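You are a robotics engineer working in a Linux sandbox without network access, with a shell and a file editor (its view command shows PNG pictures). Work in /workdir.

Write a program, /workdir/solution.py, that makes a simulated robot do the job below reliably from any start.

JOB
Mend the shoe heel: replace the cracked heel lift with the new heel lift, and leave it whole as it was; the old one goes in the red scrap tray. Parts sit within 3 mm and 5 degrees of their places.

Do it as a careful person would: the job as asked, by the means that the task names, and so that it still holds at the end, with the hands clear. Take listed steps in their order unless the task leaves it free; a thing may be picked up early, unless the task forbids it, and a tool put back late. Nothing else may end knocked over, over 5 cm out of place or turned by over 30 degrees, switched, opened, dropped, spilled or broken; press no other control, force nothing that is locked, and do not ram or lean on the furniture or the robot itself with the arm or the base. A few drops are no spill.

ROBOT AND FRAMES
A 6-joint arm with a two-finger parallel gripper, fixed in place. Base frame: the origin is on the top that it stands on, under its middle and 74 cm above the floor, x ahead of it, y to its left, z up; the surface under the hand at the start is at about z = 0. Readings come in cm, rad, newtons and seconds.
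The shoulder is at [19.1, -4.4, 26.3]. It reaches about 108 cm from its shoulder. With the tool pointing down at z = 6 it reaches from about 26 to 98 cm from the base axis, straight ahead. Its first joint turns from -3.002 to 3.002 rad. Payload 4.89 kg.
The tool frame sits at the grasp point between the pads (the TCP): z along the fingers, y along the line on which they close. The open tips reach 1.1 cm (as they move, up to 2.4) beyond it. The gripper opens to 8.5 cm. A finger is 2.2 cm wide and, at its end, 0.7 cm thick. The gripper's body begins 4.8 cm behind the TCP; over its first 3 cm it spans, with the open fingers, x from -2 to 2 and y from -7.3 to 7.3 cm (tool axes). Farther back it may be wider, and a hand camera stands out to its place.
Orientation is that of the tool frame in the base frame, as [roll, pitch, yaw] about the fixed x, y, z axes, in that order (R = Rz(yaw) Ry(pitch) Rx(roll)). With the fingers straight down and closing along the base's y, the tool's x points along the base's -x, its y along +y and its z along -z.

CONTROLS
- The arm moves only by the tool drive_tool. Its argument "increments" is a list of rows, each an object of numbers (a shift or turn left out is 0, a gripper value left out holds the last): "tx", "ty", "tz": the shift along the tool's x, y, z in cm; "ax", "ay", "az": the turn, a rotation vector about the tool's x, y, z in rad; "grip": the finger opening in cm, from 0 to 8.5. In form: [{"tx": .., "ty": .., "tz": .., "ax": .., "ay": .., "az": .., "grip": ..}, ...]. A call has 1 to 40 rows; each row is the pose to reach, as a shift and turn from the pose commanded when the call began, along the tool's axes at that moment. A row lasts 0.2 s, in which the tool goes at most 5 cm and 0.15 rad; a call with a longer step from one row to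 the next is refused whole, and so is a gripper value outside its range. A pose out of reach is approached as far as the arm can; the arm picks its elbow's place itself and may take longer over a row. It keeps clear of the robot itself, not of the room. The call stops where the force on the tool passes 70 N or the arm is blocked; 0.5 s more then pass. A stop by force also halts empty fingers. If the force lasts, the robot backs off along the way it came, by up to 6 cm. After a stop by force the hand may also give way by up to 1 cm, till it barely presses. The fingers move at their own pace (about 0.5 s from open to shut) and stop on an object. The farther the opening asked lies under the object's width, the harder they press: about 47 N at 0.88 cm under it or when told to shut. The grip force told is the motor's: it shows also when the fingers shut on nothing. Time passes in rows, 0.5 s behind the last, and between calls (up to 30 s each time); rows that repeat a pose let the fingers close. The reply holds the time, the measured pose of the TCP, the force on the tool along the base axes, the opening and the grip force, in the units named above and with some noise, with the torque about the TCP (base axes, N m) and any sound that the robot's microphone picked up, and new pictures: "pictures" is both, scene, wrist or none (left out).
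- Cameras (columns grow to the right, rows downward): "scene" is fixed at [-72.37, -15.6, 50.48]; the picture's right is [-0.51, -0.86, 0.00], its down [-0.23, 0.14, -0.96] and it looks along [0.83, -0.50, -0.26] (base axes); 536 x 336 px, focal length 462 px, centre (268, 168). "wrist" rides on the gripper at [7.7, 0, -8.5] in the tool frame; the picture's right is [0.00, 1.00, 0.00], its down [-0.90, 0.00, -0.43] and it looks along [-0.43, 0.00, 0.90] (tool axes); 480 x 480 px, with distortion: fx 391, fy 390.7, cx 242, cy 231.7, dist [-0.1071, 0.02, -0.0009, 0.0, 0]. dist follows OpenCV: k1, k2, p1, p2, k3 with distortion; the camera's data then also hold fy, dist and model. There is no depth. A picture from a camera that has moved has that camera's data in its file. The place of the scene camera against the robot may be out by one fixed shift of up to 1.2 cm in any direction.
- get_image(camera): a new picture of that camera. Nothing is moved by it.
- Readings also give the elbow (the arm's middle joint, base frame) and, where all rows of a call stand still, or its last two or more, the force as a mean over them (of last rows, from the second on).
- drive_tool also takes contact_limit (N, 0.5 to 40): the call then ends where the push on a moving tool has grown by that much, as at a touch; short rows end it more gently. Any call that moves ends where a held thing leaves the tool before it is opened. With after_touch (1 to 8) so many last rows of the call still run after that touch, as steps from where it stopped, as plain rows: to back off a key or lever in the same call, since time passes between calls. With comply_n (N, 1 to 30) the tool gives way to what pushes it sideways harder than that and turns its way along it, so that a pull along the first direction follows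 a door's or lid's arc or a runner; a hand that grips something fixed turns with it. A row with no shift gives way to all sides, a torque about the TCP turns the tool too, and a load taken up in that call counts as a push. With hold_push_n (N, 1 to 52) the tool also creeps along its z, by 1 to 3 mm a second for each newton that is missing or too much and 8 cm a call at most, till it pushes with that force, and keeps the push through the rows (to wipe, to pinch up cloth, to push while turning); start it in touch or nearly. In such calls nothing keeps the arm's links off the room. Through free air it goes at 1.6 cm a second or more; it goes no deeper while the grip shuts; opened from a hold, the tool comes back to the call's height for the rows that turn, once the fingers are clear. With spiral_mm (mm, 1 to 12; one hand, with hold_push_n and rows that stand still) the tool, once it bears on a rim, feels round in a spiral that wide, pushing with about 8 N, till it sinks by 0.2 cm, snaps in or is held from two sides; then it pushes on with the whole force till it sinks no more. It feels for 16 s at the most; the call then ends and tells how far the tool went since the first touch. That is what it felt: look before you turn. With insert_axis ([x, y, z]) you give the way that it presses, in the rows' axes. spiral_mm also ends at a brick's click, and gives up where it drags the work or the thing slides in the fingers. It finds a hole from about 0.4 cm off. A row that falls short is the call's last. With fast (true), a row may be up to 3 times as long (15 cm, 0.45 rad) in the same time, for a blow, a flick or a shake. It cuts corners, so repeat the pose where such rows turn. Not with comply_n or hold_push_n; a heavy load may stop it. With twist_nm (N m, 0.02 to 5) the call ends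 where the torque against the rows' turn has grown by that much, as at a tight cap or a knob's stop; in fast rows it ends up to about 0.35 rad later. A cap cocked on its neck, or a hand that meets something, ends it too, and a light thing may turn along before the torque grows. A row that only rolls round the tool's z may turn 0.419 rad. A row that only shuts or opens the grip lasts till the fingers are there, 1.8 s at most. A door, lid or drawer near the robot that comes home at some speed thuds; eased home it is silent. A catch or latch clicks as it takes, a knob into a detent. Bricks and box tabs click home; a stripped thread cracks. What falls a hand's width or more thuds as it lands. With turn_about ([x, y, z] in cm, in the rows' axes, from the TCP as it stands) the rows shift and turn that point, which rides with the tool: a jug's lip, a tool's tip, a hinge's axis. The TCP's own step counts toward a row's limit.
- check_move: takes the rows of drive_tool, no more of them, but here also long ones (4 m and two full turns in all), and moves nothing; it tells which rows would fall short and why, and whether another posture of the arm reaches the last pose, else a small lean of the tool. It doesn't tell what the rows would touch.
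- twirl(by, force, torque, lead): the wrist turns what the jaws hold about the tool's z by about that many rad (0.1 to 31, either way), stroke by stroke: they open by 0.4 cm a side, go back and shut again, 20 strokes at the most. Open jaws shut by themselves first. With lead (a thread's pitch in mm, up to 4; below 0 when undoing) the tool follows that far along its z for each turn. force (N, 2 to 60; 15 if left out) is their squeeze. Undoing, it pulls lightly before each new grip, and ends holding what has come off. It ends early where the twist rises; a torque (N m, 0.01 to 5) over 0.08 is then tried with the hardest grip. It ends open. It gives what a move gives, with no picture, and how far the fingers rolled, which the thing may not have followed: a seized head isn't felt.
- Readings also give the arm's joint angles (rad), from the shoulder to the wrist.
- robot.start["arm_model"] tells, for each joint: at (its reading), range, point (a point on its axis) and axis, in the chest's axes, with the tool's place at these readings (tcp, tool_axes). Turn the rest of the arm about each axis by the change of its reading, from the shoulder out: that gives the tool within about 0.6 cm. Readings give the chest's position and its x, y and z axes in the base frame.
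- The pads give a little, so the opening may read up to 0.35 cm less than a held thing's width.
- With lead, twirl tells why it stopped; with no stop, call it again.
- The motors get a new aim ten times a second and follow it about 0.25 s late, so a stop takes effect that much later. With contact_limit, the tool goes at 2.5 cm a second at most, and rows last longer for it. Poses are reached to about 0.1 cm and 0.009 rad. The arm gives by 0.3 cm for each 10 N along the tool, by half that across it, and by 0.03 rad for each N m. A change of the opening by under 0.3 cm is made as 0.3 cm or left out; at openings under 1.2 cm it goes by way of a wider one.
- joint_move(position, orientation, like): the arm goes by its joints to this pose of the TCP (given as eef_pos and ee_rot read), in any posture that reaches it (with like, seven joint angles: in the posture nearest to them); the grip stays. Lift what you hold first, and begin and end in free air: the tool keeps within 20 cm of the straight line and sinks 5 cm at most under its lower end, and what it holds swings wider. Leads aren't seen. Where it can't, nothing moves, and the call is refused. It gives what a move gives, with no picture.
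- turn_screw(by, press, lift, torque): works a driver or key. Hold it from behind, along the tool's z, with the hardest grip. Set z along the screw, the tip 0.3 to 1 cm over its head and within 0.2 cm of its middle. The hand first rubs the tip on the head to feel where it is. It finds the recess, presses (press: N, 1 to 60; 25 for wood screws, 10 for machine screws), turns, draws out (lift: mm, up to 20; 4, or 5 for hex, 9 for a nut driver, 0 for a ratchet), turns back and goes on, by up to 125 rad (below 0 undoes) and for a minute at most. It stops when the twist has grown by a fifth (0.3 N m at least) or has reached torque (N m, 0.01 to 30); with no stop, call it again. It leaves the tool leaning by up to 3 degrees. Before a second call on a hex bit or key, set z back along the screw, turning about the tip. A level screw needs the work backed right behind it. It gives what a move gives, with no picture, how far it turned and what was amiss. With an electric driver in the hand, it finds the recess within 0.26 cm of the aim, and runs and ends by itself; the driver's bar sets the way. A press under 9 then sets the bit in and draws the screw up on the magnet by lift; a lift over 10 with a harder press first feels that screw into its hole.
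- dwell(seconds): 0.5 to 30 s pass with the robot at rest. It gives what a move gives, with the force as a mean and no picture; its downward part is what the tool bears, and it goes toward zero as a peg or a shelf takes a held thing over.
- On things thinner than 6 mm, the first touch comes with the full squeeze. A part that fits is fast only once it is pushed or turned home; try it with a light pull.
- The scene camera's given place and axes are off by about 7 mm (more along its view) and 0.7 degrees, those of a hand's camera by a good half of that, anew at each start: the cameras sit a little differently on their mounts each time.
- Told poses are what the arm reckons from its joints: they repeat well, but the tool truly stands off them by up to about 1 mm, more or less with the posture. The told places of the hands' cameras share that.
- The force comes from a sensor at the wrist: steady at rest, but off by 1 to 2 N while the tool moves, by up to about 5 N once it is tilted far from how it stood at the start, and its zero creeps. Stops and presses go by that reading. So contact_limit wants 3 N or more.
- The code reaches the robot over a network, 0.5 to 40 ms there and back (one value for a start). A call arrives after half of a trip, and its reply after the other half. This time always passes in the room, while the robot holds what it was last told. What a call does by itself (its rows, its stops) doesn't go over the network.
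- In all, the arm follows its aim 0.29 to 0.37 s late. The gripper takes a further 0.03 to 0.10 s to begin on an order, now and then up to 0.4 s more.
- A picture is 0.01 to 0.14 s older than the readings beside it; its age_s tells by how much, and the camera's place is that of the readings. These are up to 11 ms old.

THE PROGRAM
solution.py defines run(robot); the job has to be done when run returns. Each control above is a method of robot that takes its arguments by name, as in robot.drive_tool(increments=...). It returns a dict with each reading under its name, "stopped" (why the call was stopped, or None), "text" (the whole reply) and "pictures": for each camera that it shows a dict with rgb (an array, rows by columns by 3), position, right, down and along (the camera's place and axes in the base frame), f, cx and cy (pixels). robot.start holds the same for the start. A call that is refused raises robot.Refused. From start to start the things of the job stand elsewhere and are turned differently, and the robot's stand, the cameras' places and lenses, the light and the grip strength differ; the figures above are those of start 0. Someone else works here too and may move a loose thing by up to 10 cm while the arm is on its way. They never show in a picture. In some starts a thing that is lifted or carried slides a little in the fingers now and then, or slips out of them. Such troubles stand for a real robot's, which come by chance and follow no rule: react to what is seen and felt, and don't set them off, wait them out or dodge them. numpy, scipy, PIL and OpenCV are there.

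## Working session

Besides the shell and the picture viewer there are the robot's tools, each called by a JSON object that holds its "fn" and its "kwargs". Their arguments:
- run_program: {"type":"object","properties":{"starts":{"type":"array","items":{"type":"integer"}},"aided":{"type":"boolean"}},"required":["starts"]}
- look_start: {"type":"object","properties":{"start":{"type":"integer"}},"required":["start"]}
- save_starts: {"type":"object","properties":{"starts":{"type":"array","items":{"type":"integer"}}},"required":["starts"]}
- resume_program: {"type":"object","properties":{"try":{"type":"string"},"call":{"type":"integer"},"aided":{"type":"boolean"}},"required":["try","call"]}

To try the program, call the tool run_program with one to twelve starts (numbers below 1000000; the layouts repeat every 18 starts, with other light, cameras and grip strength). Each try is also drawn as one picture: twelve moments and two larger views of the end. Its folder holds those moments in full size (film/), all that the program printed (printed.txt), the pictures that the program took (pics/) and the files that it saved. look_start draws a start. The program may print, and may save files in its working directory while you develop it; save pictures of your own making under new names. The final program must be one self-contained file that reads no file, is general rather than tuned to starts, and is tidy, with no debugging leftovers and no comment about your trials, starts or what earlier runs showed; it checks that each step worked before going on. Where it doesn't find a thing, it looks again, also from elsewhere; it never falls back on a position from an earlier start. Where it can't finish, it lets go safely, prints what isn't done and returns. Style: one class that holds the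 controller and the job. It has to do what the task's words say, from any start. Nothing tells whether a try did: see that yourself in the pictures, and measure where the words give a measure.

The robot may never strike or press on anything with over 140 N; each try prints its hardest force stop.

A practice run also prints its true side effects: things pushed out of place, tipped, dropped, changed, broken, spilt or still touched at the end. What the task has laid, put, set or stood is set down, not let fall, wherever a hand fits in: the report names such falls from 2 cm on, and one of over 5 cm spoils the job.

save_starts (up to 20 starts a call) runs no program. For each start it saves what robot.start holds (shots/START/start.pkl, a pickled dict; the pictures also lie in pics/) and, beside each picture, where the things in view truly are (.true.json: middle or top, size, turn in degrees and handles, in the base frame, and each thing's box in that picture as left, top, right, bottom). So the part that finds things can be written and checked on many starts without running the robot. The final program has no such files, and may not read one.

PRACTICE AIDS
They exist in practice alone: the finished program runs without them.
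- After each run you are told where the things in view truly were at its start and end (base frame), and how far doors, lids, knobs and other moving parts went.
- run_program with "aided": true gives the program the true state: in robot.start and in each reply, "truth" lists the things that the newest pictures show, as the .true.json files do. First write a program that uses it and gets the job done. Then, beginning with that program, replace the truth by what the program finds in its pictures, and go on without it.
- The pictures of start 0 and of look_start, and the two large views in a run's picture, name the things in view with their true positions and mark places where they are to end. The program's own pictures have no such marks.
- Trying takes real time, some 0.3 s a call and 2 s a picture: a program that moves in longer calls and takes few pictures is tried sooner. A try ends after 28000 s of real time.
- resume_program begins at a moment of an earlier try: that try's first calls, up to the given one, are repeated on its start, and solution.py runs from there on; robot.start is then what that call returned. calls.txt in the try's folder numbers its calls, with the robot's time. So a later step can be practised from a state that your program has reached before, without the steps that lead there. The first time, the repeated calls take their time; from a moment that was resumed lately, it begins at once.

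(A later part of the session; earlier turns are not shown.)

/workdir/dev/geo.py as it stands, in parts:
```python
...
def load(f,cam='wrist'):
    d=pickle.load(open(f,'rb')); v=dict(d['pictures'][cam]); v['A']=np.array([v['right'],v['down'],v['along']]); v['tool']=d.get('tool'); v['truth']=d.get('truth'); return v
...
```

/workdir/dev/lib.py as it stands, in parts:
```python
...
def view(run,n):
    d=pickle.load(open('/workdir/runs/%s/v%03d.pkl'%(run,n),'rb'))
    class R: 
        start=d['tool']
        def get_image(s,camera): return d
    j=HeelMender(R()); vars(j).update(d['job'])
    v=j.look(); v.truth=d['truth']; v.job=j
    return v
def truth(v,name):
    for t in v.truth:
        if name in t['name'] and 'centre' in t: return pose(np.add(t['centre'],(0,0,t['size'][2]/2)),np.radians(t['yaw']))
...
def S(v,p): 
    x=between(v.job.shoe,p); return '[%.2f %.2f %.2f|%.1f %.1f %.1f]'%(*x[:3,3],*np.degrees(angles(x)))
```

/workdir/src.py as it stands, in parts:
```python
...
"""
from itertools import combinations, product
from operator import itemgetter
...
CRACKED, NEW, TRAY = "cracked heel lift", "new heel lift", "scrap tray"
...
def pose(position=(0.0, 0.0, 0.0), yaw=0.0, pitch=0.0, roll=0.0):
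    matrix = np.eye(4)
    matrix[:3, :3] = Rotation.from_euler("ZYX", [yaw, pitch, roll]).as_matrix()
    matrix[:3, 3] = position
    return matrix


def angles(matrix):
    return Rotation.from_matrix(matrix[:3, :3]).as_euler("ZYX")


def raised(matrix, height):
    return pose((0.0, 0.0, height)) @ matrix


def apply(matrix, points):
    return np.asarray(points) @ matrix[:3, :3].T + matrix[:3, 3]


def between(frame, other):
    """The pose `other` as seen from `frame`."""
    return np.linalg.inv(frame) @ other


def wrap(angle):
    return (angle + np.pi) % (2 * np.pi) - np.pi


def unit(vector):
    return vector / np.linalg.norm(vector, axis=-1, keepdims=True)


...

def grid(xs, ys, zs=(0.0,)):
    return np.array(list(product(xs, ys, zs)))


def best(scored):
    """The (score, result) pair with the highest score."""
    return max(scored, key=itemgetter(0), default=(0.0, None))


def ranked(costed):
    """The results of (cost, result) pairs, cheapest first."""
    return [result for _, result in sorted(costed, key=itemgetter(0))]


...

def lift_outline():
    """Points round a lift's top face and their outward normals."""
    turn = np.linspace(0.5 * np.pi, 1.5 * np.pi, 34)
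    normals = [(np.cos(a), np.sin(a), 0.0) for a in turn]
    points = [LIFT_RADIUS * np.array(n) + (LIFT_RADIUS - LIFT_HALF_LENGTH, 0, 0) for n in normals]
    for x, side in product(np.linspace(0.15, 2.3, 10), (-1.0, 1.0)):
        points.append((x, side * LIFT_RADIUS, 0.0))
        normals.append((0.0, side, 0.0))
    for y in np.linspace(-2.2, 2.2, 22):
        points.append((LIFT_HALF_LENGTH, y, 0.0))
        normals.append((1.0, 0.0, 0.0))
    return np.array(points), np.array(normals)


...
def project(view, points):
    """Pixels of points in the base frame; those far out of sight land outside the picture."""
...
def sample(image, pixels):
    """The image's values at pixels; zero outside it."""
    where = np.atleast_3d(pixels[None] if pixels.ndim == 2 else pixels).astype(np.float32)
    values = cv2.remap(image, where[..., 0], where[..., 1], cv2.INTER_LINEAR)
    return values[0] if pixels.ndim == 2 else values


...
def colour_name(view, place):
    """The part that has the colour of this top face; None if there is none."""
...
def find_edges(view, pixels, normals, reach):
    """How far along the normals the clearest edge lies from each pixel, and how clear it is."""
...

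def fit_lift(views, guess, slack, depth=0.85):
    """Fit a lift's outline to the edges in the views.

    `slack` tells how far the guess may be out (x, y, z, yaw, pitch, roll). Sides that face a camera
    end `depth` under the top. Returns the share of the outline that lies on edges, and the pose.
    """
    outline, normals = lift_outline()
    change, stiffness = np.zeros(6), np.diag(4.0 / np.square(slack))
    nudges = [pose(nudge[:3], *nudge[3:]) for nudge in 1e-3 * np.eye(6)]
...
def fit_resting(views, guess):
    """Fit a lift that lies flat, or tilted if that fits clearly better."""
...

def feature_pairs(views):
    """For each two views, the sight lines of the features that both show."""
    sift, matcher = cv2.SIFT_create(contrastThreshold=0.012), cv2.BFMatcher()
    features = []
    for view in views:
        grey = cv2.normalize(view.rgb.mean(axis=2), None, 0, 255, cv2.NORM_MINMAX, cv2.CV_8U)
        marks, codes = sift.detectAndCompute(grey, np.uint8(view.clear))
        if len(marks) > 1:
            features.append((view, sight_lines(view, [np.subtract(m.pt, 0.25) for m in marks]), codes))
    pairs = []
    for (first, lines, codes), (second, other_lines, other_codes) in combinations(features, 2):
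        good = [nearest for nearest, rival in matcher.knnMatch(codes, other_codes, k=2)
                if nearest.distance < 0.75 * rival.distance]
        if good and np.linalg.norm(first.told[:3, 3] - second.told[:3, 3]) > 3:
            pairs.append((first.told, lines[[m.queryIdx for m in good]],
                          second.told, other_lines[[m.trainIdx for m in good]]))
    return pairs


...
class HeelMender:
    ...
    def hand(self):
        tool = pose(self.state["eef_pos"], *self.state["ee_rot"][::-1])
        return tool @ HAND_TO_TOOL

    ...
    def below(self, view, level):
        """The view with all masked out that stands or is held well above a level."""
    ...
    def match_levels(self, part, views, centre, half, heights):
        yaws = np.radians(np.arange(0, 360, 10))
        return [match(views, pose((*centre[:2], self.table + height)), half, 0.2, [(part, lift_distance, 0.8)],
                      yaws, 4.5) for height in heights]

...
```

View /workdir/runs/016_start29/film.png

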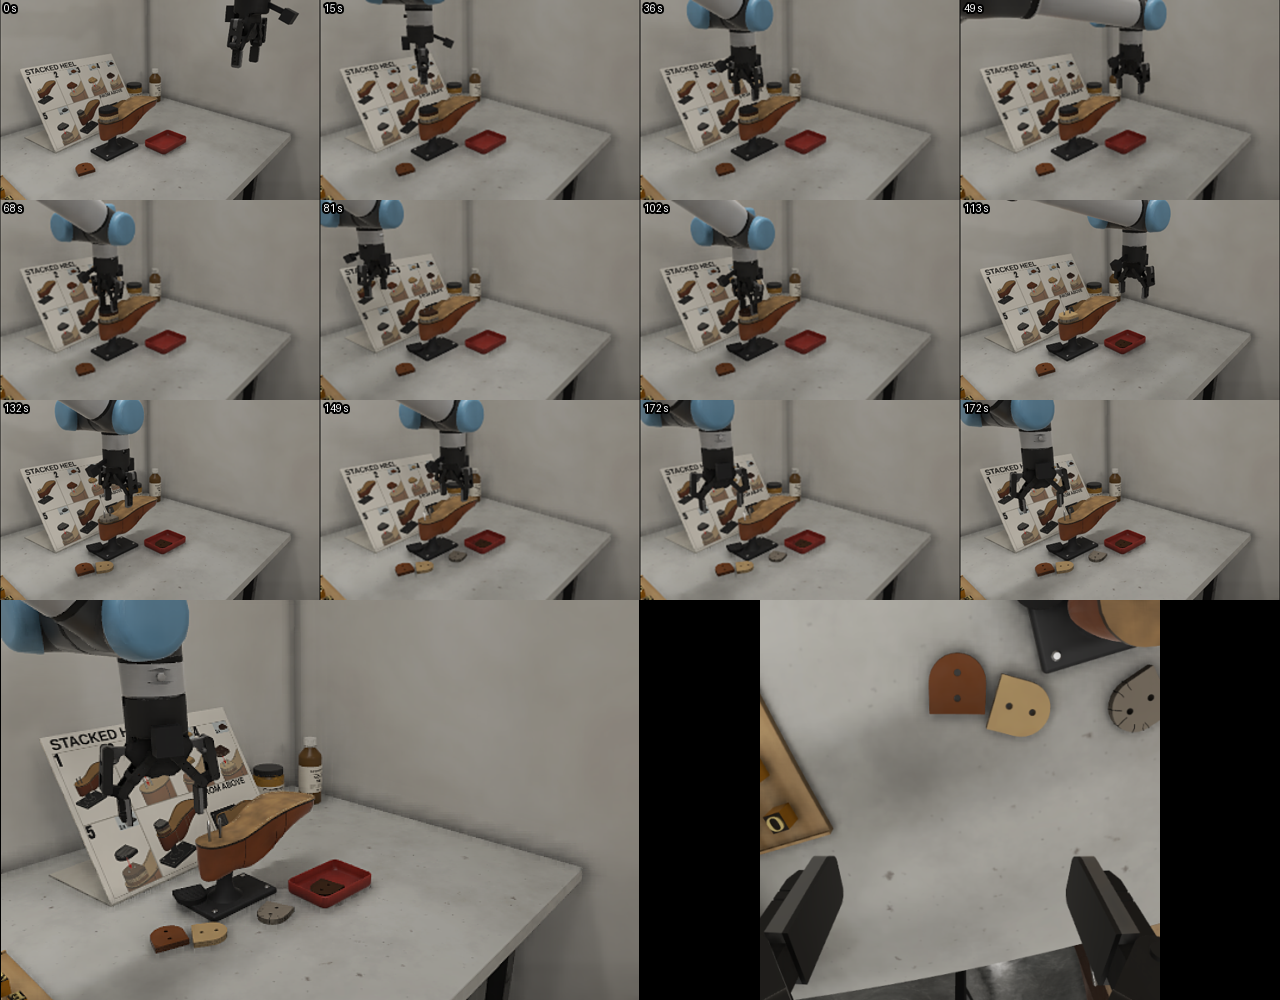

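```bash
cd /workdir && cat > dev/cases.py <<'EOF'
import glob, os, time
from lib import *
def cases():
    for d in sorted(glob.glob('/workdir/runs/01[6]_start*')):
        if not os.path.exists(d+'/cases.pkl'): continue
        run=os.path.basename(d)
        for part, ns in pickle.load(open(d+'/cases.pkl','rb')):
            vs=[view(run,n) for n in ns]
            ts=[t for v in vs for t in (v.truth or []) if part in t['name'] and 'centre' in t]
            if not ts: continue
            yield run, part, ns, vs, ts[-1]
def err(place,t,v):
    c=apply(place,(0,0,-0.5)); tilt=np.degrees(np.arccos(place[2,2])); tt=min(t['tilt'],180-t['tilt'])
    return np.linalg.norm((c-t['centre'])[:2]), c[2]-t['centre'][2], np.degrees(wrap(angles(place)[0]-np.radians(t['yaw']))), tilt, tt
if __name__=='__main__':
    tiles=[]
    for i,(run,part,ns,vs,t) in enumerate(cases()):
        j=vs[0].job; c=np.array(t['centre'])
        views=[j.below(v,c[2]+0.5) if c[2]<j.table+8 else v for v in vs[:3]]
        hs=(0.5,1,1.5,2,2.5,3,3.5) if c[2]<j.table+8 else np.arange(12,17.1)
        t0=time.time()
        sc,g=best(j.match_levels(part,views,c+(0.7,-0.5,0),2.0,hs))
        sh,p=fit_resting(views,raised(g,0.4))
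        e=err(p,t,vs[0])
        bad=e[0]>0.2 or abs(e[1])>0.2 or abs(e[2])>4 or abs(e[3]-e[4])>4
        print(i,run[4:],part[:6],S(vs[0],pose(c))[:-14],'tilt',t['tilt'],'match %.2f share %.2f'%(sc,sh),'err xy %.2f z %.2f yaw %.0f tilt %.0f/%.0f'%e,[ (colour_name(v,p) or '-')[0] for v in views],'BAD' if bad else '', '%.1f'%(time.time()-t0))
EOF
cd dev && python3 cases.py | tr -d "'," 
```

```text
0 start18 rubber [-0.04 0.11 15.43| tilt 0 match 0.76 share 0.73 err xy 0.13 z -0.05 yaw 0 tilt 0/0 [r r r]  0.3
1 start18 dark h [-0.04 0.11 14.33| tilt 0 match 0.07 share 0.20 err xy 2.11 z -2.49 yaw -147 tilt 0/0 [r p r] BAD 0.3
2 start18 pale h [-0.04 0.11 13.33| tilt 0 match 0.07 share 0.18 err xy 3.42 z 1.72 yaw -1 tilt 0/0 [c p r] BAD 0.3
3 start18 cracke [-0.04 0.11 12.33| tilt 0 match 0.05 share 0.10 err xy 3.37 z 4.65 yaw 2 tilt 0/0 [c r c] BAD 0.3
4 start19 rubber [13.85 -11.66 0.97|1 tilt 0 match 0.89 share 0.90 err xy 0.08 z -0.11 yaw 0 tilt 0/0 [r r r]  0.2
5 start19 dark h [-1.85 -10.48 0.57|1 tilt 0 match 0.79 share 1.00 err xy 0.06 z -0.09 yaw -0 tilt 0/0 [d d d]  0.2
6 start19 pale h [20.00 -11.19 0.97|1 tilt 0 match 0.86 share 0.73 err xy 0.06 z -0.06 yaw 0 tilt 0/0 [p p p]  0.3
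7 start19 cracke [-0.57 -8.51 1.57|1 tilt 0 match 0.38 share 0.76 err xy 0.07 z 0.23 yaw 1 tilt 12/0 [c c c] BAD 0.3
8 start19 new he [2.36 -0.10 14.47|1 tilt 90 match 0.24 share 0.21 err xy 0.76 z -0.45 yaw 43 tilt 0/90 [n n n] BAD 0.3
9 start20 rubber [-4.62 -10.91 0.50|4 tilt 0 match 0.75 share 1.00 err xy 0.11 z -0.14 yaw -0 tilt 0/0 [r r r]  0.1
10 start20 dark h [-2.35 -6.96 1.60|4 tilt 3 match 0.75 share 0.86 err xy 0.09 z -0.08 yaw -0 tilt 0/3 [d d d]  0.3
11 start20 pale h [7.62 -6.06 1.31|4 tilt 163 match 0.75 share 0.89 err xy 0.12 z -0.13 yaw 0 tilt 17/17 [p p p]  0.3
12 start20 cracke [-0.08 -0.03 12.30|4 tilt 0 match 0.55 share 0.86 err xy 0.08 z -0.05 yaw 0 tilt 0/0 [c c c]  0.3
13 start21 rubber [7.23 -4.28 1.77| tilt 0 match 0.38 share 0.37 err xy 0.92 z -0.12 yaw -120 tilt 0/0 [r r r] BAD 0.3
14 start21 dark h [-1.78 -8.86 0.57| tilt 0 match 0.83 share 0.98 err xy 0.06 z -0.07 yaw -0 tilt 0/0 [d d d]  0.2
15 start21 pale h [5.62 -9.87 0.57| tilt 180 match 0.80 share 0.85 err xy 0.05 z -0.11 yaw -0 tilt 0/0 [p p p]  0.3
16 start21 cracke [-6.98 -8.64 1.06| tilt 11 match 0.47 share 0.79 err xy 0.13 z -0.13 yaw 0 tilt 10/11 [c c c]  0.3
17 start21 new he [-1.79 -14.26 1.07| tilt 11 match 0.79 share 0.93 err xy 0.06 z -0.09 yaw -0 tilt 10/11 [n n n]  0.3
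18 start22 rubber [1.44 -13.49 0.54| tilt 180 match 0.78 share 1.00 err xy 0.03 z -0.15 yaw 0 tilt 0/0 [r r r]  0.2
19 start22 dark h [4.83 -9.95 1.14| tilt 9 match 0.84 share 0.77 err xy 0.10 z -0.12 yaw 1 tilt 0/9 [d d d] BAD 0.3
20 start22 pale h [19.33 -9.74 0.94| tilt 0 match 0.85 share 0.68 err xy 0.06 z -0.06 yaw -0 tilt 0/0 [p p p]  0.3
21 start22 cracke [22.58 -14.83 2.94| tilt 0 match 0.50 share 0.78 err xy 0.01 z -0.07 yaw 2 tilt 0/0 [c c c]  0.3
22 start22 new he [-11.15 3.77 0.55| tilt 0 match 0.85 share 1.00 err xy 0.09 z -0.08 yaw 0 tilt 0/0 [n n n]  0.1
23 start23 rubber [17.32 0.71 0.59|13 tilt 180 match 0.52 share 1.00 err xy 0.08 z -0.11 yaw 0 tilt 0/0 [r r r]  0.1
24 start23 dark h [4.31 -13.44 0.59|13 tilt 0 match 0.80 share 1.00 err xy 0.10 z -0.09 yaw -0 tilt 0/0 [d d d]  0.1
25 start23 pale h [-2.00 -9.30 0.59|13 tilt 180 match 0.79 share 0.93 err xy 0.11 z -0.11 yaw -0 tilt 0/0 [p p p]  0.1
26 start23 cracke [2.26 -12.95 1.59|13 tilt 180 match 0.28 share 0.61 err xy 0.03 z 0.11 yaw -0 tilt 0/0 [c c c]  0.3
27 start23 new he [4.66 0.99 12.99|13 tilt 166 match 0.76 share 0.89 err xy 0.07 z -0.08 yaw -1 tilt 13/14 [n n n]  0.3
28 start24 rubber [-5.59 -9.81 0.53|13 tilt 0 match 0.78 share 1.00 err xy 0.10 z -0.07 yaw 0 tilt 0/0 [r r r]  0.2
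29 start24 dark h [15.06 3.38 0.54|13 tilt 0 match 0.84 share 0.99 err xy 0.05 z 0.07 yaw -0 tilt 0/0 [d d d]  0.2
30 start24 pale h [-0.13 0.12 13.34|13 tilt 0 match 0.55 share 0.50 err xy 0.14 z 0.51 yaw 9 tilt 16/0 [p p p] BAD 0.3
31 start24 cracke [-0.06 0.05 12.34|13 tilt 0 match 0.06 share 0.08 err xy 2.43 z 3.67 yaw 34 tilt 0/0 [p c r] BAD 0.3
32 start29 rubber [-2.97 3.08 1.78|9 tilt 0 match 0.44 share 0.59 err xy 0.61 z -0.95 yaw -1 tilt 0/0 [r r r] BAD 0.3
33 start31 rubber [-0.48 -6.47 2.77 tilt 53 match 0.35 share 0.42 err xy 0.46 z 0.49 yaw -1 tilt 28/53 [r r r] BAD 0.3
34 start31 dark h [-2.89 -12.76 0.97 tilt 180 match 0.84 share 0.94 err xy 0.06 z -0.17 yaw -0 tilt 0/0 [d d d]  0.2
35 start31 pale h [-6.97 -2.76 1.68 tilt 155 match 0.74 share 0.76 err xy 0.10 z -0.22 yaw -0 tilt 26/25 [p p p] BAD 0.3
36 start31 cracke [2.61 -12.57 0.97 tilt 0 match 0.64 share 0.82 err xy 0.03 z -0.17 yaw 0 tilt 0/0 [c c c]  0.3
37 start31 new he [-9.86 3.35 0.58 tilt 0 match 0.83 share 1.00 err xy 0.05 z -0.18 yaw 1 tilt 0/0 [n n n]  0.2
38 start34 rubber [-2.71 -9.30 0.94|1 tilt 180 match 0.90 share 1.00 err xy 0.04 z -0.13 yaw 0 tilt 0/0 [r r r]  0.2
39 start34 dark h [0.62 -11.64 1.63|1 tilt 11 match 0.79 share 0.68 err xy 0.16 z 0.14 yaw 0 tilt 0/11 [d d d] BAD 0.3
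40 start34 pale h [-4.69 -8.17 1.94|1 tilt 0 match 0.83 share 0.75 err xy 0.13 z -0.13 yaw 0 tilt 0/0 [p p p]  0.3
41 start34 cracke [-0.09 -14.47 2.93|1 tilt 4 match 0.48 share 0.82 err xy 0.15 z -0.11 yaw 1 tilt 0/4 [c c c]  0.3
42 start34 new he [4.57 1.52 12.93|1 tilt 166 match 0.81 share 0.75 err xy 0.14 z -0.31 yaw -0 tilt 9/14 [n n n] BAD 0.3
```

```bash
cd /workdir/dev && cat > show.py <<'EOF'
from cases import *
want=[int(a) for a in sys.argv[1:]]
rows=[]
for i,(run,part,ns,vs,t) in enumerate(cases()):
    if i not in want: continue
    p=pose(np.add(t['centre'],(0,0,0.5)),np.radians(t['yaw']))
    row=[]
    for v in vs[:4]:
        c=project(v,p[None,:3,3])[0]; s=2; h=75
        M=np.float32([[s,0,(h-c[0])*s],[0,s,(h-c[1])*s]])
        im=cv2.warpAffine((255*(v.rgb/255)**0.6).astype(np.uint8),M,(2*h*s,)*2,flags=cv2.INTER_CUBIC)[...,::-1].copy()
        cv2.putText(im,str(i),(5,20),0,0.6,(0,255,0),2); row.append(im)
    rows.append(np.hstack(row))
cv2.imwrite('/workdir/view/cases.png',np.vstack(rows))
EOF
python3 show.py 13 32 33 30
```

```text
(no output)
```

View /workdir/view/cases.png

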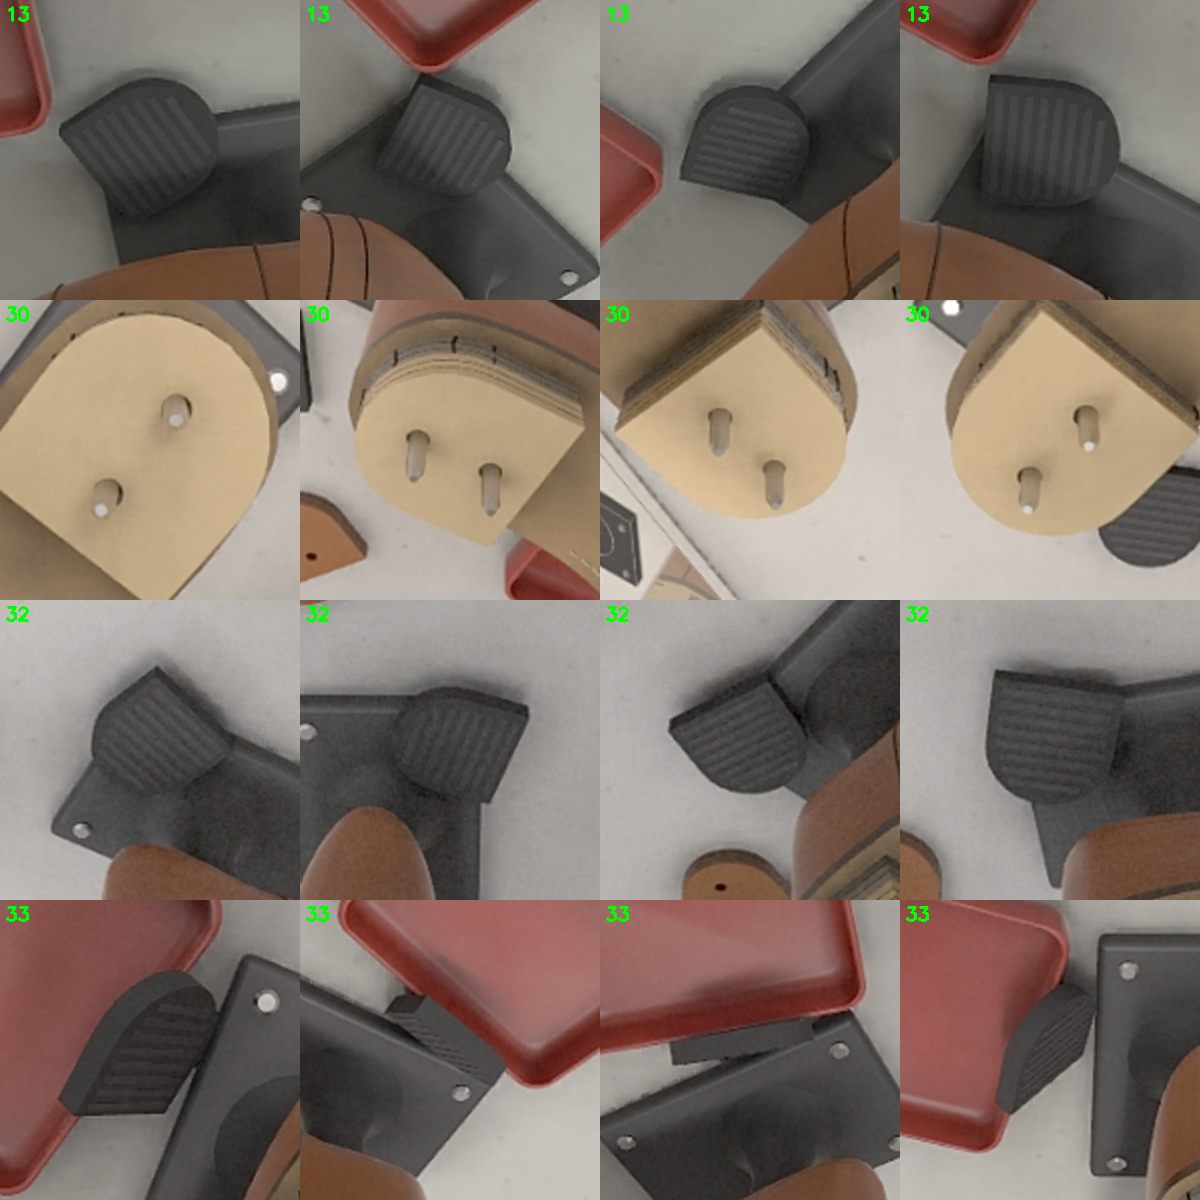

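```bash
cd /workdir/dev && cat > exp1.py <<'EOF'
from cases import *
from multiprocessing import Pool
def fit_loose(views, guesses, margin=0.05):
    flats=[fit_lift(views, g@pose(yaw=y), (0.5,0.5,0.8,0.2,1e-4,1e-4)) for g in guesses for y in np.radians(np.arange(0,360,30))]
    share,flat=best(flats)
    tilted=best(fit_lift(views, g@pose(pitch=p,roll=r),(0.5,0.5,0.8,0.2,0.3,0.3)) for g in [flat]+guesses[:1] for p,r in product((-0.3,0,0.3),repeat=2))
    tilted=best([tilted,fit_lift(views,tilted[1],(0.5,0.5,0.8,0.2,0.3,0.3))])
    return (share,flat),tilted
C=list(cases())
def one(i):
    run,part,ns,vs,t=C[i]
    j=vs[0].job; c=np.array(t['centre'])
    views=[j.below(v,c[2]+0.5) if c[2]<j.table+8 else v for v in vs[:3]]
    hs=(0.5,1,1.5,2,2.5,3,3.5) if c[2]<j.table+8 else np.arange(12,17.1)
    t0=time.time()
    ms=j.match_levels(part,views,c+(0.7,-0.5,0),2.0,hs)
    gs=[raised(g,0.4) for g in ranked((-s,g) for s,g in ms)[:3]]
    out='%d %s %s %3d'%(i,run[9:],part[:4],t['tilt'])
    for sh,p in fit_loose(views,gs):
        e=err(p,t,vs[0]); bad=e[0]>0.22 or abs(e[1]+0.1)>0.2 or abs(e[2])>4 or abs(e[3]-e[4])>4.5
        out+=' | %.2f'%sh+' %.2f %5.2f %4.0f %2.0f'%e[:4]+(' BAD' if bad else '    ')
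    return out+' %.1f'%(time.time()-t0)
if __name__=='__main__':
    cv2.setNumThreads(1)
    print('\n'.join(map(one,[i for i in range(len(C)) if i not in (1,2,3,31)])))
EOF
nproc; python3 exp1.py
```

```text
2
0 18 rubb   0 | 0.73 0.13 -0.05    0  0     | 0.82 0.10 -0.10   -0  4     0.9
4 19 rubb   0 | 0.90 0.08 -0.11    0  0     | 0.92 0.08  0.00    1  5 BAD 0.9
5 19 dark   0 | 1.00 0.06 -0.09   -0  0     | 1.00 0.06 -0.09    0  1     1.0
6 19 pale   0 | 0.73 0.06 -0.06    0  0     | 0.78 0.04  0.17    1 12 BAD 1.1
7 19 crac   0 | 0.63 0.04 -0.07   -2  0     | 0.76 0.07  0.23    1 12 BAD 1.1
8 19 new   90 | 0.29 0.99 -1.61   20  0 BAD | 0.33 0.54 -0.31   46 23 BAD 0.9
9 20 rubb   0 | 1.00 0.11 -0.14   -0  0     | 1.00 0.11 -0.14   -0  1     1.0
10 20 dark   3 | 0.87 0.09 -0.09   -0  0     | 0.90 0.09 -0.11    0  3     1.2
11 20 pale 163 | 0.64 0.11 -0.03    0  0 BAD | 0.88 0.12 -0.13    0 17     1.1
12 20 crac   0 | 0.86 0.08 -0.05    0  0     | 0.89 0.08 -0.05    0  1     0.9
13 21 rubb   0 | 0.79 0.09 -0.09    0  0     | 0.80 0.06 -0.10    0  1     0.9
14 21 dark   0 | 0.98 0.06 -0.07   -0  0     | 0.98 0.06 -0.09   -0  1     0.9
15 21 pale 180 | 0.86 0.05 -0.11   -0  0     | 0.75 0.08  0.33   -2 12 BAD 0.9
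16 21 crac  11 | 0.58 0.09 -0.18   23  0 BAD | 0.85 0.13 -0.12   -0 10     1.0
17 21 new   11 | 0.75 0.07 -0.33   -0  0 BAD | 0.93 0.06 -0.09   -0 10     1.0
18 22 rubb 180 | 1.00 0.03 -0.15    0  0     | 1.00 0.03 -0.16    0  0     1.2
19 22 dark   9 | 0.80 0.10 -0.10    1  0 BAD | 0.87 0.08 -0.12   -0  8     1.2
20 22 pale   0 | 0.68 0.05 -0.06   -0  0     | 0.68 0.07 -0.05    0  2     1.2
21 22 crac   0 | 0.79 0.01 -0.07    2  0     | 0.79 0.03  0.32    2 12 BAD 1.2
22 22 new    0 | 1.00 0.09 -0.08    0  0     | 1.00 0.09 -0.09    0  1     1.0
23 23 rubb 180 | 1.00 0.08 -0.11    0  0     | 1.00 0.08 -0.11    1  1     1.1
24 23 dark   0 | 1.00 0.10 -0.09   -0  0     | 1.00 0.10 -0.09   -0  1     1.1
25 23 pale 180 | 0.93 0.11 -0.11   -0  0     | 0.89 0.11 -0.11   -0  2     0.9
26 23 crac 180 | 0.72 0.08 -0.05    1  0     | 0.68 0.05  0.25   -1 11 BAD 0.9
27 23 new  166 | 0.56 0.06 -0.14   -0  0 BAD | 0.90 0.07 -0.08   -1 13     0.9
28 24 rubb   0 | 1.00 0.10 -0.07    0  0     | 1.00 0.11 -0.07    0  1     1.0
29 24 dark   0 | 0.99 0.05  0.07   -0  0     | 0.99 0.06  0.04    0  2     1.1
30 24 pale   0 | 0.70 0.12 -0.07   -2  0     | 0.90 0.11 -0.06   -0  1     1.1
32 29 rubb   0 | 0.59 0.64 -0.98   -0  0 BAD | 0.62 0.62 -1.24   -3 12 BAD 1.2
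33 31 rubb  53 | 0.30 0.89 -0.19   68  0 BAD | 0.46 0.48  0.38    2 34 BAD 1.2
34 31 dark 180 | 0.94 0.06 -0.17   -0  0     | 0.95 0.06 -0.18   -0  1     1.2
35 31 pale 155 | 0.56 0.06 -0.38   -0  0 BAD | 0.78 0.10 -0.22   -0 26     1.2
36 31 crac   0 | 0.87 0.03 -0.15    0  0     | 0.87 0.02 -0.18   -1  2     1.2
37 31 new    0 | 1.00 0.05 -0.18    1  0     | 1.00 0.05 -0.17    1  1     1.0
38 34 rubb 180 | 1.00 0.04 -0.13    0  0     | 1.00 0.05 -0.14    0  1     0.9
39 34 dark  11 | 0.69 0.15  0.12    0  0 BAD | 0.70 0.15  0.02    1 11     0.9
40 34 pale   0 | 0.75 0.13 -0.13    0  0     | 0.69 0.05  0.07   -2 13 BAD 0.9
41 34 crac   4 | 0.85 0.15 -0.13    1  0     | 0.90 0.14 -0.11   -0  3     0.9
42 34 new  166 | 0.44 0.14 -0.37    1  0 BAD | 0.75 0.15 -0.31   -0  9 BAD 0.9
```

```bash
cd /workdir/dev && cat > exp2.py <<'EOF'
from cases import *
MODE=sys.argv[1]
OUT,NRM=lift_outline()
def edges(view,lift,depth,reach,both):
    facing=((between(lift,view.camera)[:3,3]-OUT)*NRM).sum(axis=1)>0
    points=OUT-np.outer(facing,(0,0,depth)); normals=NRM
    if both:
        apart=np.abs(((project(view,apply(lift,points))-project(view,apply(lift,OUT)))*across_of(view,lift,OUT,NRM)).sum(axis=1))>both
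        points=np.vstack([points,OUT[apart]]); normals=np.vstack([NRM,NRM[apart]])
    return points,normals
def across_of(view,lift,points,normals):
    t=project(view,apply(lift,points+0.05*np.cross(normals,(0,0,1))))-project(view,apply(lift,points))
    return t[:,::-1]*(1,-1)/(np.linalg.norm(t,axis=1,keepdims=True)+1e-9)
def fit2(views,guess,slack,depth=0.85):
    change,stiffness=np.zeros(6),np.diag(4.0/np.square(slack))
    nudges=[pose(n[:3],*n[3:]) for n in 1e-3*np.eye(6)]
    for it,reach in enumerate((8,6,4,3,3,3)):
        lift=guess@pose(change[:3],*change[3:])
        slopes,offsets,weights,seen=[],[],[],0
        for view in views:
            both={'a':0,'b':reach+1 if it>2 else 0,'c':reach+1,'d':4 if it==5 else 0}[MODE]
            points,normals=edges(view,lift,depth,reach,both)
            pixels=project(view,apply(lift,points)); across=across_of(view,lift,points,normals)
            offset,clearness=find_edges(view,pixels,across,reach)
            visible=sample(view.clear,pixels)>0.99
            slopes.append(np.column_stack([((project(view,apply(lift@n,points))-pixels)*across).sum(axis=1)/1e-3 for n in nudges]))
            offsets.append(offset); weights.append(clearness*visible); seen+=visible.sum()
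        slope,offset,clearness=np.vstack(slopes),np.concatenate(offsets),np.concatenate(weights)
        weighted=slope.T*(clearness/(1+(offset/(0.3*reach))**2))
        change+=np.linalg.solve(weighted@slope+stiffness,weighted@offset-stiffness@change)
    share=((abs(offset)<1.3)&(clearness>0.3)).sum()/max(seen,0.8*len(OUT))
    return float(share),guess@pose(change[:3],*change[3:])
import exp1
exp1.fit_lift=fit2
L=[exp1.one(i) for i in range(len(exp1.C)) if i not in (1,2,3,31,8)]
print('\n'.join(l for l in L if 'BAD' in l))
EOF
python3 exp2.py c; echo; python3 exp2.py b
```

```text
7 19 crac   0 | 0.68 0.04 -0.07   -1  0     | 0.63 0.15  0.55   -3 12 BAD 1.6
11 20 pale 163 | 0.65 0.12 -0.06    0  0 BAD | 0.88 0.11 -0.10    0 17     1.6
15 21 pale 180 | 0.87 0.05 -0.10   -0  0     | 0.67 0.01 -0.01    1  8 BAD 1.4
16 21 crac  11 | 0.55 0.09 -0.22   23  0 BAD | 0.88 0.13 -0.09   -0 11     1.6
17 21 new   11 | 0.69 0.08 -0.45   -0  0 BAD | 0.94 0.08 -0.07    0 11     1.5
19 22 dark   9 | 0.75 0.10 -0.06    1  0 BAD | 0.87 0.08 -0.11   -0  9     1.4
27 23 new  166 | 0.53 0.09 -0.40   -1  0 BAD | 0.91 0.07 -0.04   -0 15     1.6
32 29 rubb   0 | 0.54 0.68 -1.05    0  0 BAD | 0.58 0.62 -1.27   -3 14 BAD 1.4
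33 31 rubb  53 | 0.31 0.83  0.05 -170  0 BAD | 0.33 0.59  0.44    5 33 BAD 1.4
35 31 pale 155 | 0.53 0.05 -0.41   -0  0 BAD | 0.79 0.08 -0.19   -1 25     1.5
39 34 dark  11 | 0.65 0.16  0.13    0  0 BAD | 0.69 0.17 -0.15    2 16 BAD 1.5
42 34 new  166 | 0.40 0.20 -0.27  -94  0 BAD | 0.69 0.15 -0.30   -0  8 BAD 1.5

7 19 crac   0 | 0.68 0.04 -0.07   -1  0     | 0.63 0.15  0.55   -3 12 BAD 1.4
11 20 pale 163 | 0.64 0.12 -0.05    0  0 BAD | 0.88 0.11 -0.11    0 17     1.1
15 21 pale 180 | 0.87 0.05 -0.10   -0  0     | 0.63 0.01  0.03    1  9 BAD 1.3
16 21 crac  11 | 0.56 0.09 -0.22   22  0 BAD | 0.89 0.13 -0.09   -0 11     1.4
17 21 new   11 | 0.65 0.08 -0.43   -0  0 BAD | 0.94 0.08 -0.07    0 11     1.4
19 22 dark   9 | 0.76 0.10 -0.07    1  0 BAD | 0.87 0.08 -0.11   -0  9     1.1
26 23 crac 180 | 0.77 0.08 -0.02    1  0     | 0.63 0.07  0.08    1  5 BAD 1.3
27 23 new  166 | 0.55 0.09 -0.38   -1  0 BAD | 0.91 0.07 -0.05   -1 14     1.4
32 29 rubb   0 | 0.54 0.66 -1.03    0  0 BAD | 0.57 0.58 -0.71    1 12 BAD 1.4
33 31 rubb  53 | 0.29 0.82  0.05 -170  0 BAD | 0.35 0.51  0.35    3 34 BAD 1.4
35 31 pale 155 | 0.53 0.05 -0.40   -0  0 BAD | 0.78 0.08 -0.21   -0 26     1.4
39 34 dark  11 | 0.65 0.16  0.13    0  0 BAD | 0.70 0.18 -0.15    2 16 BAD 1.4
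42 34 new  166 | 0.39 0.21 -0.26  -95  0 BAD | 0.69 0.16 -0.30   -1  9 BAD 1.3
```

```bash
cd /workdir/dev && cat > exp3.py <<'EOF'
from cases import *
import re
OUT,NRM=lift_outline()
def fit2(views,guess,slack,depth=0.85,thr=0.35):
    change,stiffness=np.zeros(6),np.diag(4.0/np.square(slack))
    nudges=[pose(n[:3],*n[3:]) for n in 1e-3*np.eye(6)]
    for it,reach in enumerate((8,6,4,3,3,3)):
        lift=guess@pose(change[:3],*change[3:])
        slopes,offsets,weights,seen=[],[],[],0
        for view in views:
            facing=(unit(between(lift,view.camera)[:3,3]-OUT)*NRM).sum(axis=1)
            k=facing>thr
            points=np.vstack([OUT-np.outer(facing>0,(0,0,depth)),OUT[k]]); normals=np.vstack([NRM,NRM[k]])
            pixels=project(view,apply(lift,points))
            t=project(view,apply(lift,points+0.05*np.cross(normals,(0,0,1))))-pixels
            across=t[:,::-1]*(1,-1)/(np.linalg.norm(t,axis=1,keepdims=True)+1e-9)
            offset,clearness=find_edges(view,pixels,across,reach)
            visible=sample(view.clear,pixels)>0.99
            slopes.append(np.column_stack([((project(view,apply(lift@n,points))-pixels)*across).sum(axis=1)/1e-3 for n in nudges]))
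            offsets.append(offset); weights.append(clearness*visible); seen+=visible.sum()
        slope,offset,clearness=np.vstack(slopes),np.concatenate(offsets),np.concatenate(weights)
        weighted=slope.T*(clearness/(1+(offset/(0.3*reach))**2))
        change+=np.linalg.solve(weighted@slope+stiffness,weighted@offset-stiffness@change)
    share=((abs(offset)<1.3)&(clearness>0.3)).sum()/max(seen,0.8*len(OUT))
    return float(share),guess@pose(change[:3],*change[3:])
if __name__=='__main__':
  if sys.argv[1]=='loose':
    import exp1
    exp1.fit_lift=fit2
    L=[exp1.one(i) for i in range(len(exp1.C)) if i not in (1,2,3,31,8)]
    print('\n'.join(l for l in L if 'BAD' in l))
  else:
    R={}
    for d in sorted(glob.glob('/workdir/runs/01[24]_start*')):
        run=os.path.basename(d); L=open(d+'/log.txt').read()
        for n in re.findall(r'fit \(view(\d+)\)',L):
            v=view(run,int(n)); j=v.job
            if j.held:
                part=j.held; g=j.hand@j.in_hand; slack=(0.5,0.2,0.05,1e-4,0.1,1e-4); kind='hand'
            else:
                part=min((n for n in j.places if n!=TRAY),key=lambda n:np.linalg.norm(j.places[n][:2,3]-j.hand[:2,3])); g=j.places[part]; slack=(0.4,0.4,1e-3,0.15,1e-4,1e-4); kind='hover'
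            t=truth(v,part)
            if t is None or np.linalg.norm((t-g)[:3,3])>1: continue
            for name,f in (('old',fit_lift),('new',fit2)):
                sh,p=f([v],g,slack); e=between(t,p)
                R.setdefault((kind,part[:4],name),[]).append((sh,e[0,3],e[1,3],np.degrees(angles(e)[1])))
    for k in sorted(R):
        a=np.array(R[k]); print(k,len(a),'share min %.2f mean %.2f'%(a[:,0].min(),a[:,0].mean()),'mean',a[:,1:].mean(0).round(2),'std',a[:,1:].std(0).round(2))
EOF
python3 exp3.py loose; python3 exp3.py hold
```

```text
11 20 pale 163 | 0.64 0.12 -0.07    0  0 BAD | 0.88 0.11 -0.10    0 17     1.0
13 21 rubb   0 | 0.42 0.54  0.14  101  0 BAD | 0.53 0.45 -0.11  102 12 BAD 1.2
16 21 crac  11 | 0.55 0.09 -0.27   24  0 BAD | 0.88 0.13 -0.09   -0 11     1.2
17 21 new   11 | 0.72 0.09 -0.46   -0  0 BAD | 0.95 0.07 -0.06    0 11     1.2
19 22 dark   9 | 0.75 0.10 -0.07    1  0 BAD | 0.87 0.08 -0.11   -0  9     1.0
27 23 new  166 | 0.51 0.07 -0.16   -0  0 BAD | 0.91 0.07 -0.04   -0 14     1.2
32 29 rubb   0 | 0.51 0.62 -0.68   96  0 BAD | 0.58 0.57 -0.65   94  7 BAD 1.2
33 31 rubb  53 | 0.30 0.88  0.10 -170  0 BAD | 0.32 0.83 -0.05 -168  8 BAD 1.2
35 31 pale 155 | 0.53 0.04 -0.41   -0  0 BAD | 0.77 0.08 -0.19   -1 25     1.2
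39 34 dark  11 | 0.63 0.15  0.06    1  0 BAD | 0.76 0.15 -0.09    1 10     1.2
42 34 new  166 | 0.42 0.15 -0.43    1  0 BAD | 0.70 0.15 -0.30   -0  8 BAD 1.2
('hand', 'dark', 'new') 22 share min 0.44 mean 0.79 mean [-0.01  0.   -0.41] std [0.06 0.06 0.76]
('hand', 'dark', 'old') 22 share min 0.54 mean 0.68 mean [-0.01  0.   -0.93] std [0.06 0.06 0.63]
('hand', 'new ', 'new') 16 share min 0.67 mean 0.76 mean [-0.01  0.   -1.08] std [0.06 0.06 0.96]
('hand', 'new ', 'old') 16 share min 0.64 mean 0.70 mean [-0.01  0.   -0.81] std [0.06 0.06 0.71]
('hand', 'pale', 'new') 22 share min 0.54 mean 0.69 mean [ 0.01 -0.01 -0.46] std [0.07 0.05 1.1 ]
('hand', 'pale', 'old') 22 share min 0.54 mean 0.64 mean [ 0.03 -0.02  0.28] std [0.08 0.05 1.13]
('hand', 'rubb', 'new') 22 share min 0.58 mean 0.69 mean [0.01 0.01 0.45] std [0.06 0.06 0.55]
('hand', 'rubb', 'old') 22 share min 0.49 mean 0.61 mean [0.   0.01 0.3 ] std [0.06 0.06 0.59]
('hover', 'dark', 'new') 15 share min 0.99 mean 1.00 mean [ 0.02 -0.02 -0.  ] std [0.04 0.06 0.  ]
('hover', 'dark', 'old') 15 share min 0.99 mean 1.00 mean [ 0.02 -0.02 -0.  ] std [0.04 0.06 0.  ]
('hover', 'new ', 'new') 21 share min 0.81 mean 0.99 mean [ 0.    0.02 -0.  ] std [0.06 0.04 0.  ]
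('hover', 'new ', 'old') 21 share min 0.99 mean 1.00 mean [-0.    0.02 -0.  ] std [0.06 0.04 0.  ]
('hover', 'pale', 'new') 15 share min 0.64 mean 0.84 mean [0.03 0.   0.  ] std [0.06 0.05 0.  ]
('hover', 'pale', 'old') 15 share min 0.64 mean 0.84 mean [0.03 0.   0.  ] std [0.06 0.05 0.  ]
('hover', 'rubb', 'new') 14 share min 1.00 mean 1.00 mean [-0.03 -0.01  0.  ] std [0.05 0.06 0.  ]
('hover', 'rubb', 'old') 14 share min 1.00 mean 1.00 mean [-0.03 -0.01  0.  ] std [0.05 0.06 0.  ]
```

```bash
cd /workdir && python3 - <<'EOF'
s=open('src.py').read()
old=s[s.index('def fit_lift('):s.index('def feature_pairs')]
new='''def outline_misfit(view, lift, reach, depth, creases):
    """How far a lift's outline lies from the view's edges, and how that changes with its pose.

    Sides that face the camera end `depth` under the top. With `creases`, their upper edges count too.
    """
    outline, normals = lift_outline()
    toward = between(lift, view.camera)[:3, 3] - outline
    side_height = depth * view.lens[0, 0] * (toward * normals).sum(axis=1) / (toward ** 2).sum(axis=1)
    creased = creases & (side_height > reach + 1)
    points = np.vstack([outline - np.outer(side_height > 0, (0, 0, depth)), outline[creased]])
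    along = np.cross(np.vstack([normals, normals[creased]]), (0, 0, 0.05))
    pixels = project(view, apply(lift, points))
    across = unit(project(view, apply(lift, points + along)) - pixels + 1e-9)[:, ::-1] * (1, -1)
    slopes = [((project(view, apply(lift @ nudge, points)) - pixels) * across).sum(axis=1) / NUDGE
              for nudge in NUDGES]
    rows = np.column_stack([*find_edges(view, pixels, across, reach), *slopes])
    return rows[sample(view.clear, pixels) > 0.99]


def fit_lift(views, guess, slack, depth=0.85, creases=False):
    """Fit a lift's outline to the edges in the views.

    `slack` tells how far the guess may be out (x, y, z, yaw, pitch, roll). Returns the share of
    the outline that lies on edges, and the pose.
    """
    change, stiffness = np.zeros(6), np.diag(4.0 / np.square(slack))
    for reach in (8, 6, 4, 3, 3, 3):
        lift = guess @ pose(change[:3], *change[3:])
        rows = np.vstack([outline_misfit(view, lift, reach, depth, creases) for view in views])
        offset, clearness, slope = rows[:, 0], rows[:, 1], rows[:, 2:]
        weighted = slope.T * (clearness / (1 + (offset / (0.3 * reach)) ** 2))
        change += np.linalg.solve(weighted @ slope + stiffness, weighted @ offset - stiffness @ change)
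    share = ((abs(offset) < 1.3) & (clearness > 0.3)).sum() / max(len(rows), 60)
    return float(share), guess @ pose(change[:3], *change[3:])


def fit_resting(views, guesses):
    """Fit a lift that lies near one of the guesses: flat, or tilted if that fits better."""
    def fit(starts, tilt):
        slack = (0.5, 0.5, 0.8, 0.2, tilt, tilt)
        _, rough = best(fit_lift(views, start, slack, creases=True) for start in starts)
        return fit_lift(views, rough, slack, creases=True)

    flat = fit([guess @ pose(yaw=yaw) for guess, yaw in product(guesses, turns(30))], 1e-4)
    tilted = fit([start @ pose(pitch=pitch, roll=roll)
                  for start, pitch, roll in product((flat[1], guesses[0]), *[(-0.35, 0.0, 0.35)] * 2)], 0.3)
    return tilted if tilted[0] > flat[0] + 0.04 and tilted[1][2, 2] < 0.995 else flat


'''
s=s.replace(old,new)
s=s.replace('''def grid(xs''','''def turns(degrees):
    """Angles all round, so many degrees apart."""
    return np.radians(np.arange(0, 360, degrees))


def grid(xs''')
s=s.replace('''def lift_outline():''','''@cache
def lift_outline():''')
s=s.replace("from itertools import","from functools import cache\nfrom itertools import")
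s=s.replace('''def angles(matrix):''','''NUDGE = 1e-3
NUDGES = [pose(change[:3], *change[3:]) for change in NUDGE * np.eye(6)]


def angles(matrix):''')
open('src.py','w').write(s)
EOF
python3 --version; cd dev; cat > exp4.py <<'EOF'
from cases import *
N=int(sys.argv[1]); only=[int(a) for a in sys.argv[2:]]
for i,(run,part,ns,vs,t) in enumerate(cases()):
    if i in (1,2,3,31) or only and i not in only: continue
    j=vs[0].job; c=np.array(t['centre'])
    views=[j.below(v,c[2]+0.5) if c[2]<j.table+8 else v for v in vs[:3]]
    hs=(0.5,1,1.5,2,2.5,3,3.5) if c[2]<j.table+8 else np.arange(12,17.1)
    t0=time.time()
    ms=j.match_levels(part,views,c+(0.7,-0.5,0),2.0,hs)
    gs=[raised(g,0.4) for g in ranked((-s,g) for s,g in ms)[:N]]
    sh,p=fit_resting(views,gs); dt=time.time()-t0
    e=err(p,t,vs[0]); bad=e[0]>0.22 or abs(e[1]+0.1)>0.2 or abs(e[2])>4 or abs(e[3]-e[4])>4.5
    if bad or sh<0.7:
        print(i,part[:4],t['tilt'],'%.2f'%sh,' %.2f %5.2f %4.0f %2.0f'%e[:4],'BAD' if bad else '','%.1fs'%dt,'from truth %.2f'%fit_lift(views,truth(vs[0],part),(0.5,0.5,0.8,0.2,1e-4,1e-4),creases=True)[0])
EOF
python3 exp4.py 3; python3 exp4.py 7 13 32 33
```

```text
Python 3.13.15
0 rubb 0 0.68  0.13 -0.04    0  0  0.9s from truth 0.68
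7 crac 0 0.64  0.05 -0.07   -2  0  1.1s from truth 0.64
8 new  90 0.30  1.01 -1.68   18  0 BAD 1.1s from truth 0.25
16 crac 11 0.64  0.17  0.22   -2 21 BAD 1.1s from truth 0.53
32 rubb 0 0.51  0.63 -0.97   -0  0 BAD 1.2s from truth 0.83
33 rubb 53 0.37  0.43  0.43   -0 31 BAD 1.2s from truth 0.29
39 dark 11 0.69  0.19 -0.14    2 17 BAD 1.1s from truth 0.61
42 new  166 0.68  0.15 -0.30   -0  8 BAD 1.2s from truth 0.36
32 rubb 0 0.59  0.85 -0.17   92  0 BAD 2.1s from truth 0.83
33 rubb 53 0.37  1.48 -2.00   -6  0 BAD 1.9s from truth 0.29
```

```bash
cd /workdir && python3 - <<'EOF'
s=open('src.py').read()
old=s[s.index('def fit_resting('):s.index('def feature_pairs')]
new='''def fit_resting(views, guesses):
    """Fit a lift that lies near one of the guesses: flat, or tilted if that fits better."""
    def improve(found, slack):
        for change in np.random.default_rng(0).normal(0, slack, (int(300 * (1.05 - found[0])), 6)):
            found = best([found, fit_lift(views, found[1] @ pose(change[:3], *change[3:]), slack, creases=True)])
        return found

    level, free = (0.6, 0.6, 0.6, 0.25, 1e-4, 1e-4), (0.4, 0.4, 0.4, 0.15, 0.25, 0.25)
    flat = improve(best(fit_lift(views, guess @ pose(yaw=yaw), level, creases=True)
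                        for guess, yaw in product(guesses, turns(30))), level)
    tilted = improve(flat, free)
    return tilted if tilted[0] > flat[0] + 0.04 and tilted[1][2, 2] < 0.995 else flat


'''
s=s.replace(old,new)
open('src.py','w').write(s)
EOF
cd dev; python3 exp4.py 3; sed -i 's/default_rng(0)/default_rng(1)/' ../src.py;  python3 exp4.py 3;  sed -i 's/default_rng(1)/default_rng()/' ../src.py
```

```text
7 crac 0 0.67  0.07 -0.07   -3  0  5.2s from truth 0.64
8 new  90 0.39  2.16 -1.82    5  0 BAD 9.1s from truth 0.25
16 crac 11 0.64  0.17  0.20   -1 21 BAD 6.1s from truth 0.53
33 rubb 53 0.62  0.08  0.71  102 55 BAD 10.2s from truth 0.29
42 new  166 0.43  0.15 -0.60  -90  0 BAD 8.4s from truth 0.36
7 crac 0 0.67  0.04 -0.07   -1  0  5.3s from truth 0.64
8 new  90 0.47  2.38 -2.48   -4 10 BAD 9.3s from truth 0.25
16 crac 11 0.57  0.05 -0.30   44  0 BAD 6.1s from truth 0.53
33 rubb 53 0.59  0.46 -0.07 -176 55 BAD 8.7s from truth 0.29
42 new  166 0.44  0.18 -0.62  -89  0 BAD 7.5s from truth 0.36
```

```bash
cd /workdir && python3 - <<'EOF'
s=open('src.py').read()
old=s[s.index('def fit_resting('):s.index('def feature_pairs')]
new='''def search_lift(views, guesses, slack):
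    """Fit a lift from the guesses turned every way, then from random poses near the best fit so far."""
    chance = np.random.default_rng()
    found = best(fit_lift(views, guess @ pose(yaw=yaw), slack, creases=True)
                 for guess, yaw in product(guesses, turns(30)))
    for change in chance.normal(0, slack, (int(200 * (1 - found[0])), 6)):
        start = found[1] @ pose(change[:3], *change[3:]) @ pose(yaw=chance.choice([0.0, 0.0, *turns(90)]))
        found = best([found, fit_lift(views, start, slack, creases=True)])
    return found


def fit_resting(views, guesses):
    """Fit a lift that lies near one of the guesses: flat, or tilted if that fits better."""
    flat = search_lift(views, guesses, (0.6, 0.6, 0.6, 0.2, 1e-4, 1e-4))
    if flat[0] > 0.92:
        return flat
    tilted = search_lift(views, guesses, (0.4, 0.4, 0.4, 0.15, 0.25, 0.25))
    return tilted if tilted[0] > flat[0] + 0.04 and tilted[1][2, 2] < 0.995 else flat


'''
s=s.replace(old,new)
open('src.py','w').write(s)
EOF
cd dev; (python3 exp4.py 3 > /tmp/a.txt &  python3 exp4.py 2 > /tmp/b.txt; wait); cat /tmp/a.txt; echo; cat /tmp/b.txt
```

```text
7 crac 0 0.67  0.04 -0.07   -1  0  4.3s from truth 0.64
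8 new  90 0.40  1.67 -2.89 -101  0 BAD 7.7s from truth 0.25
33 rubb 53 0.49  0.82 -0.77   98 19 BAD 5.8s from truth 0.29
42 new  166 0.69  0.15 -0.30   -0  8 BAD 3.9s from truth 0.36

7 crac 0 0.69  0.05 -0.07    1  0  4.5s from truth 0.64
8 new  90 0.36  1.95 -2.67  112  0 BAD 7.4s from truth 0.25
42 new  166 0.69  0.15 -0.30   -0  8 BAD 3.7s from truth 0.36
```

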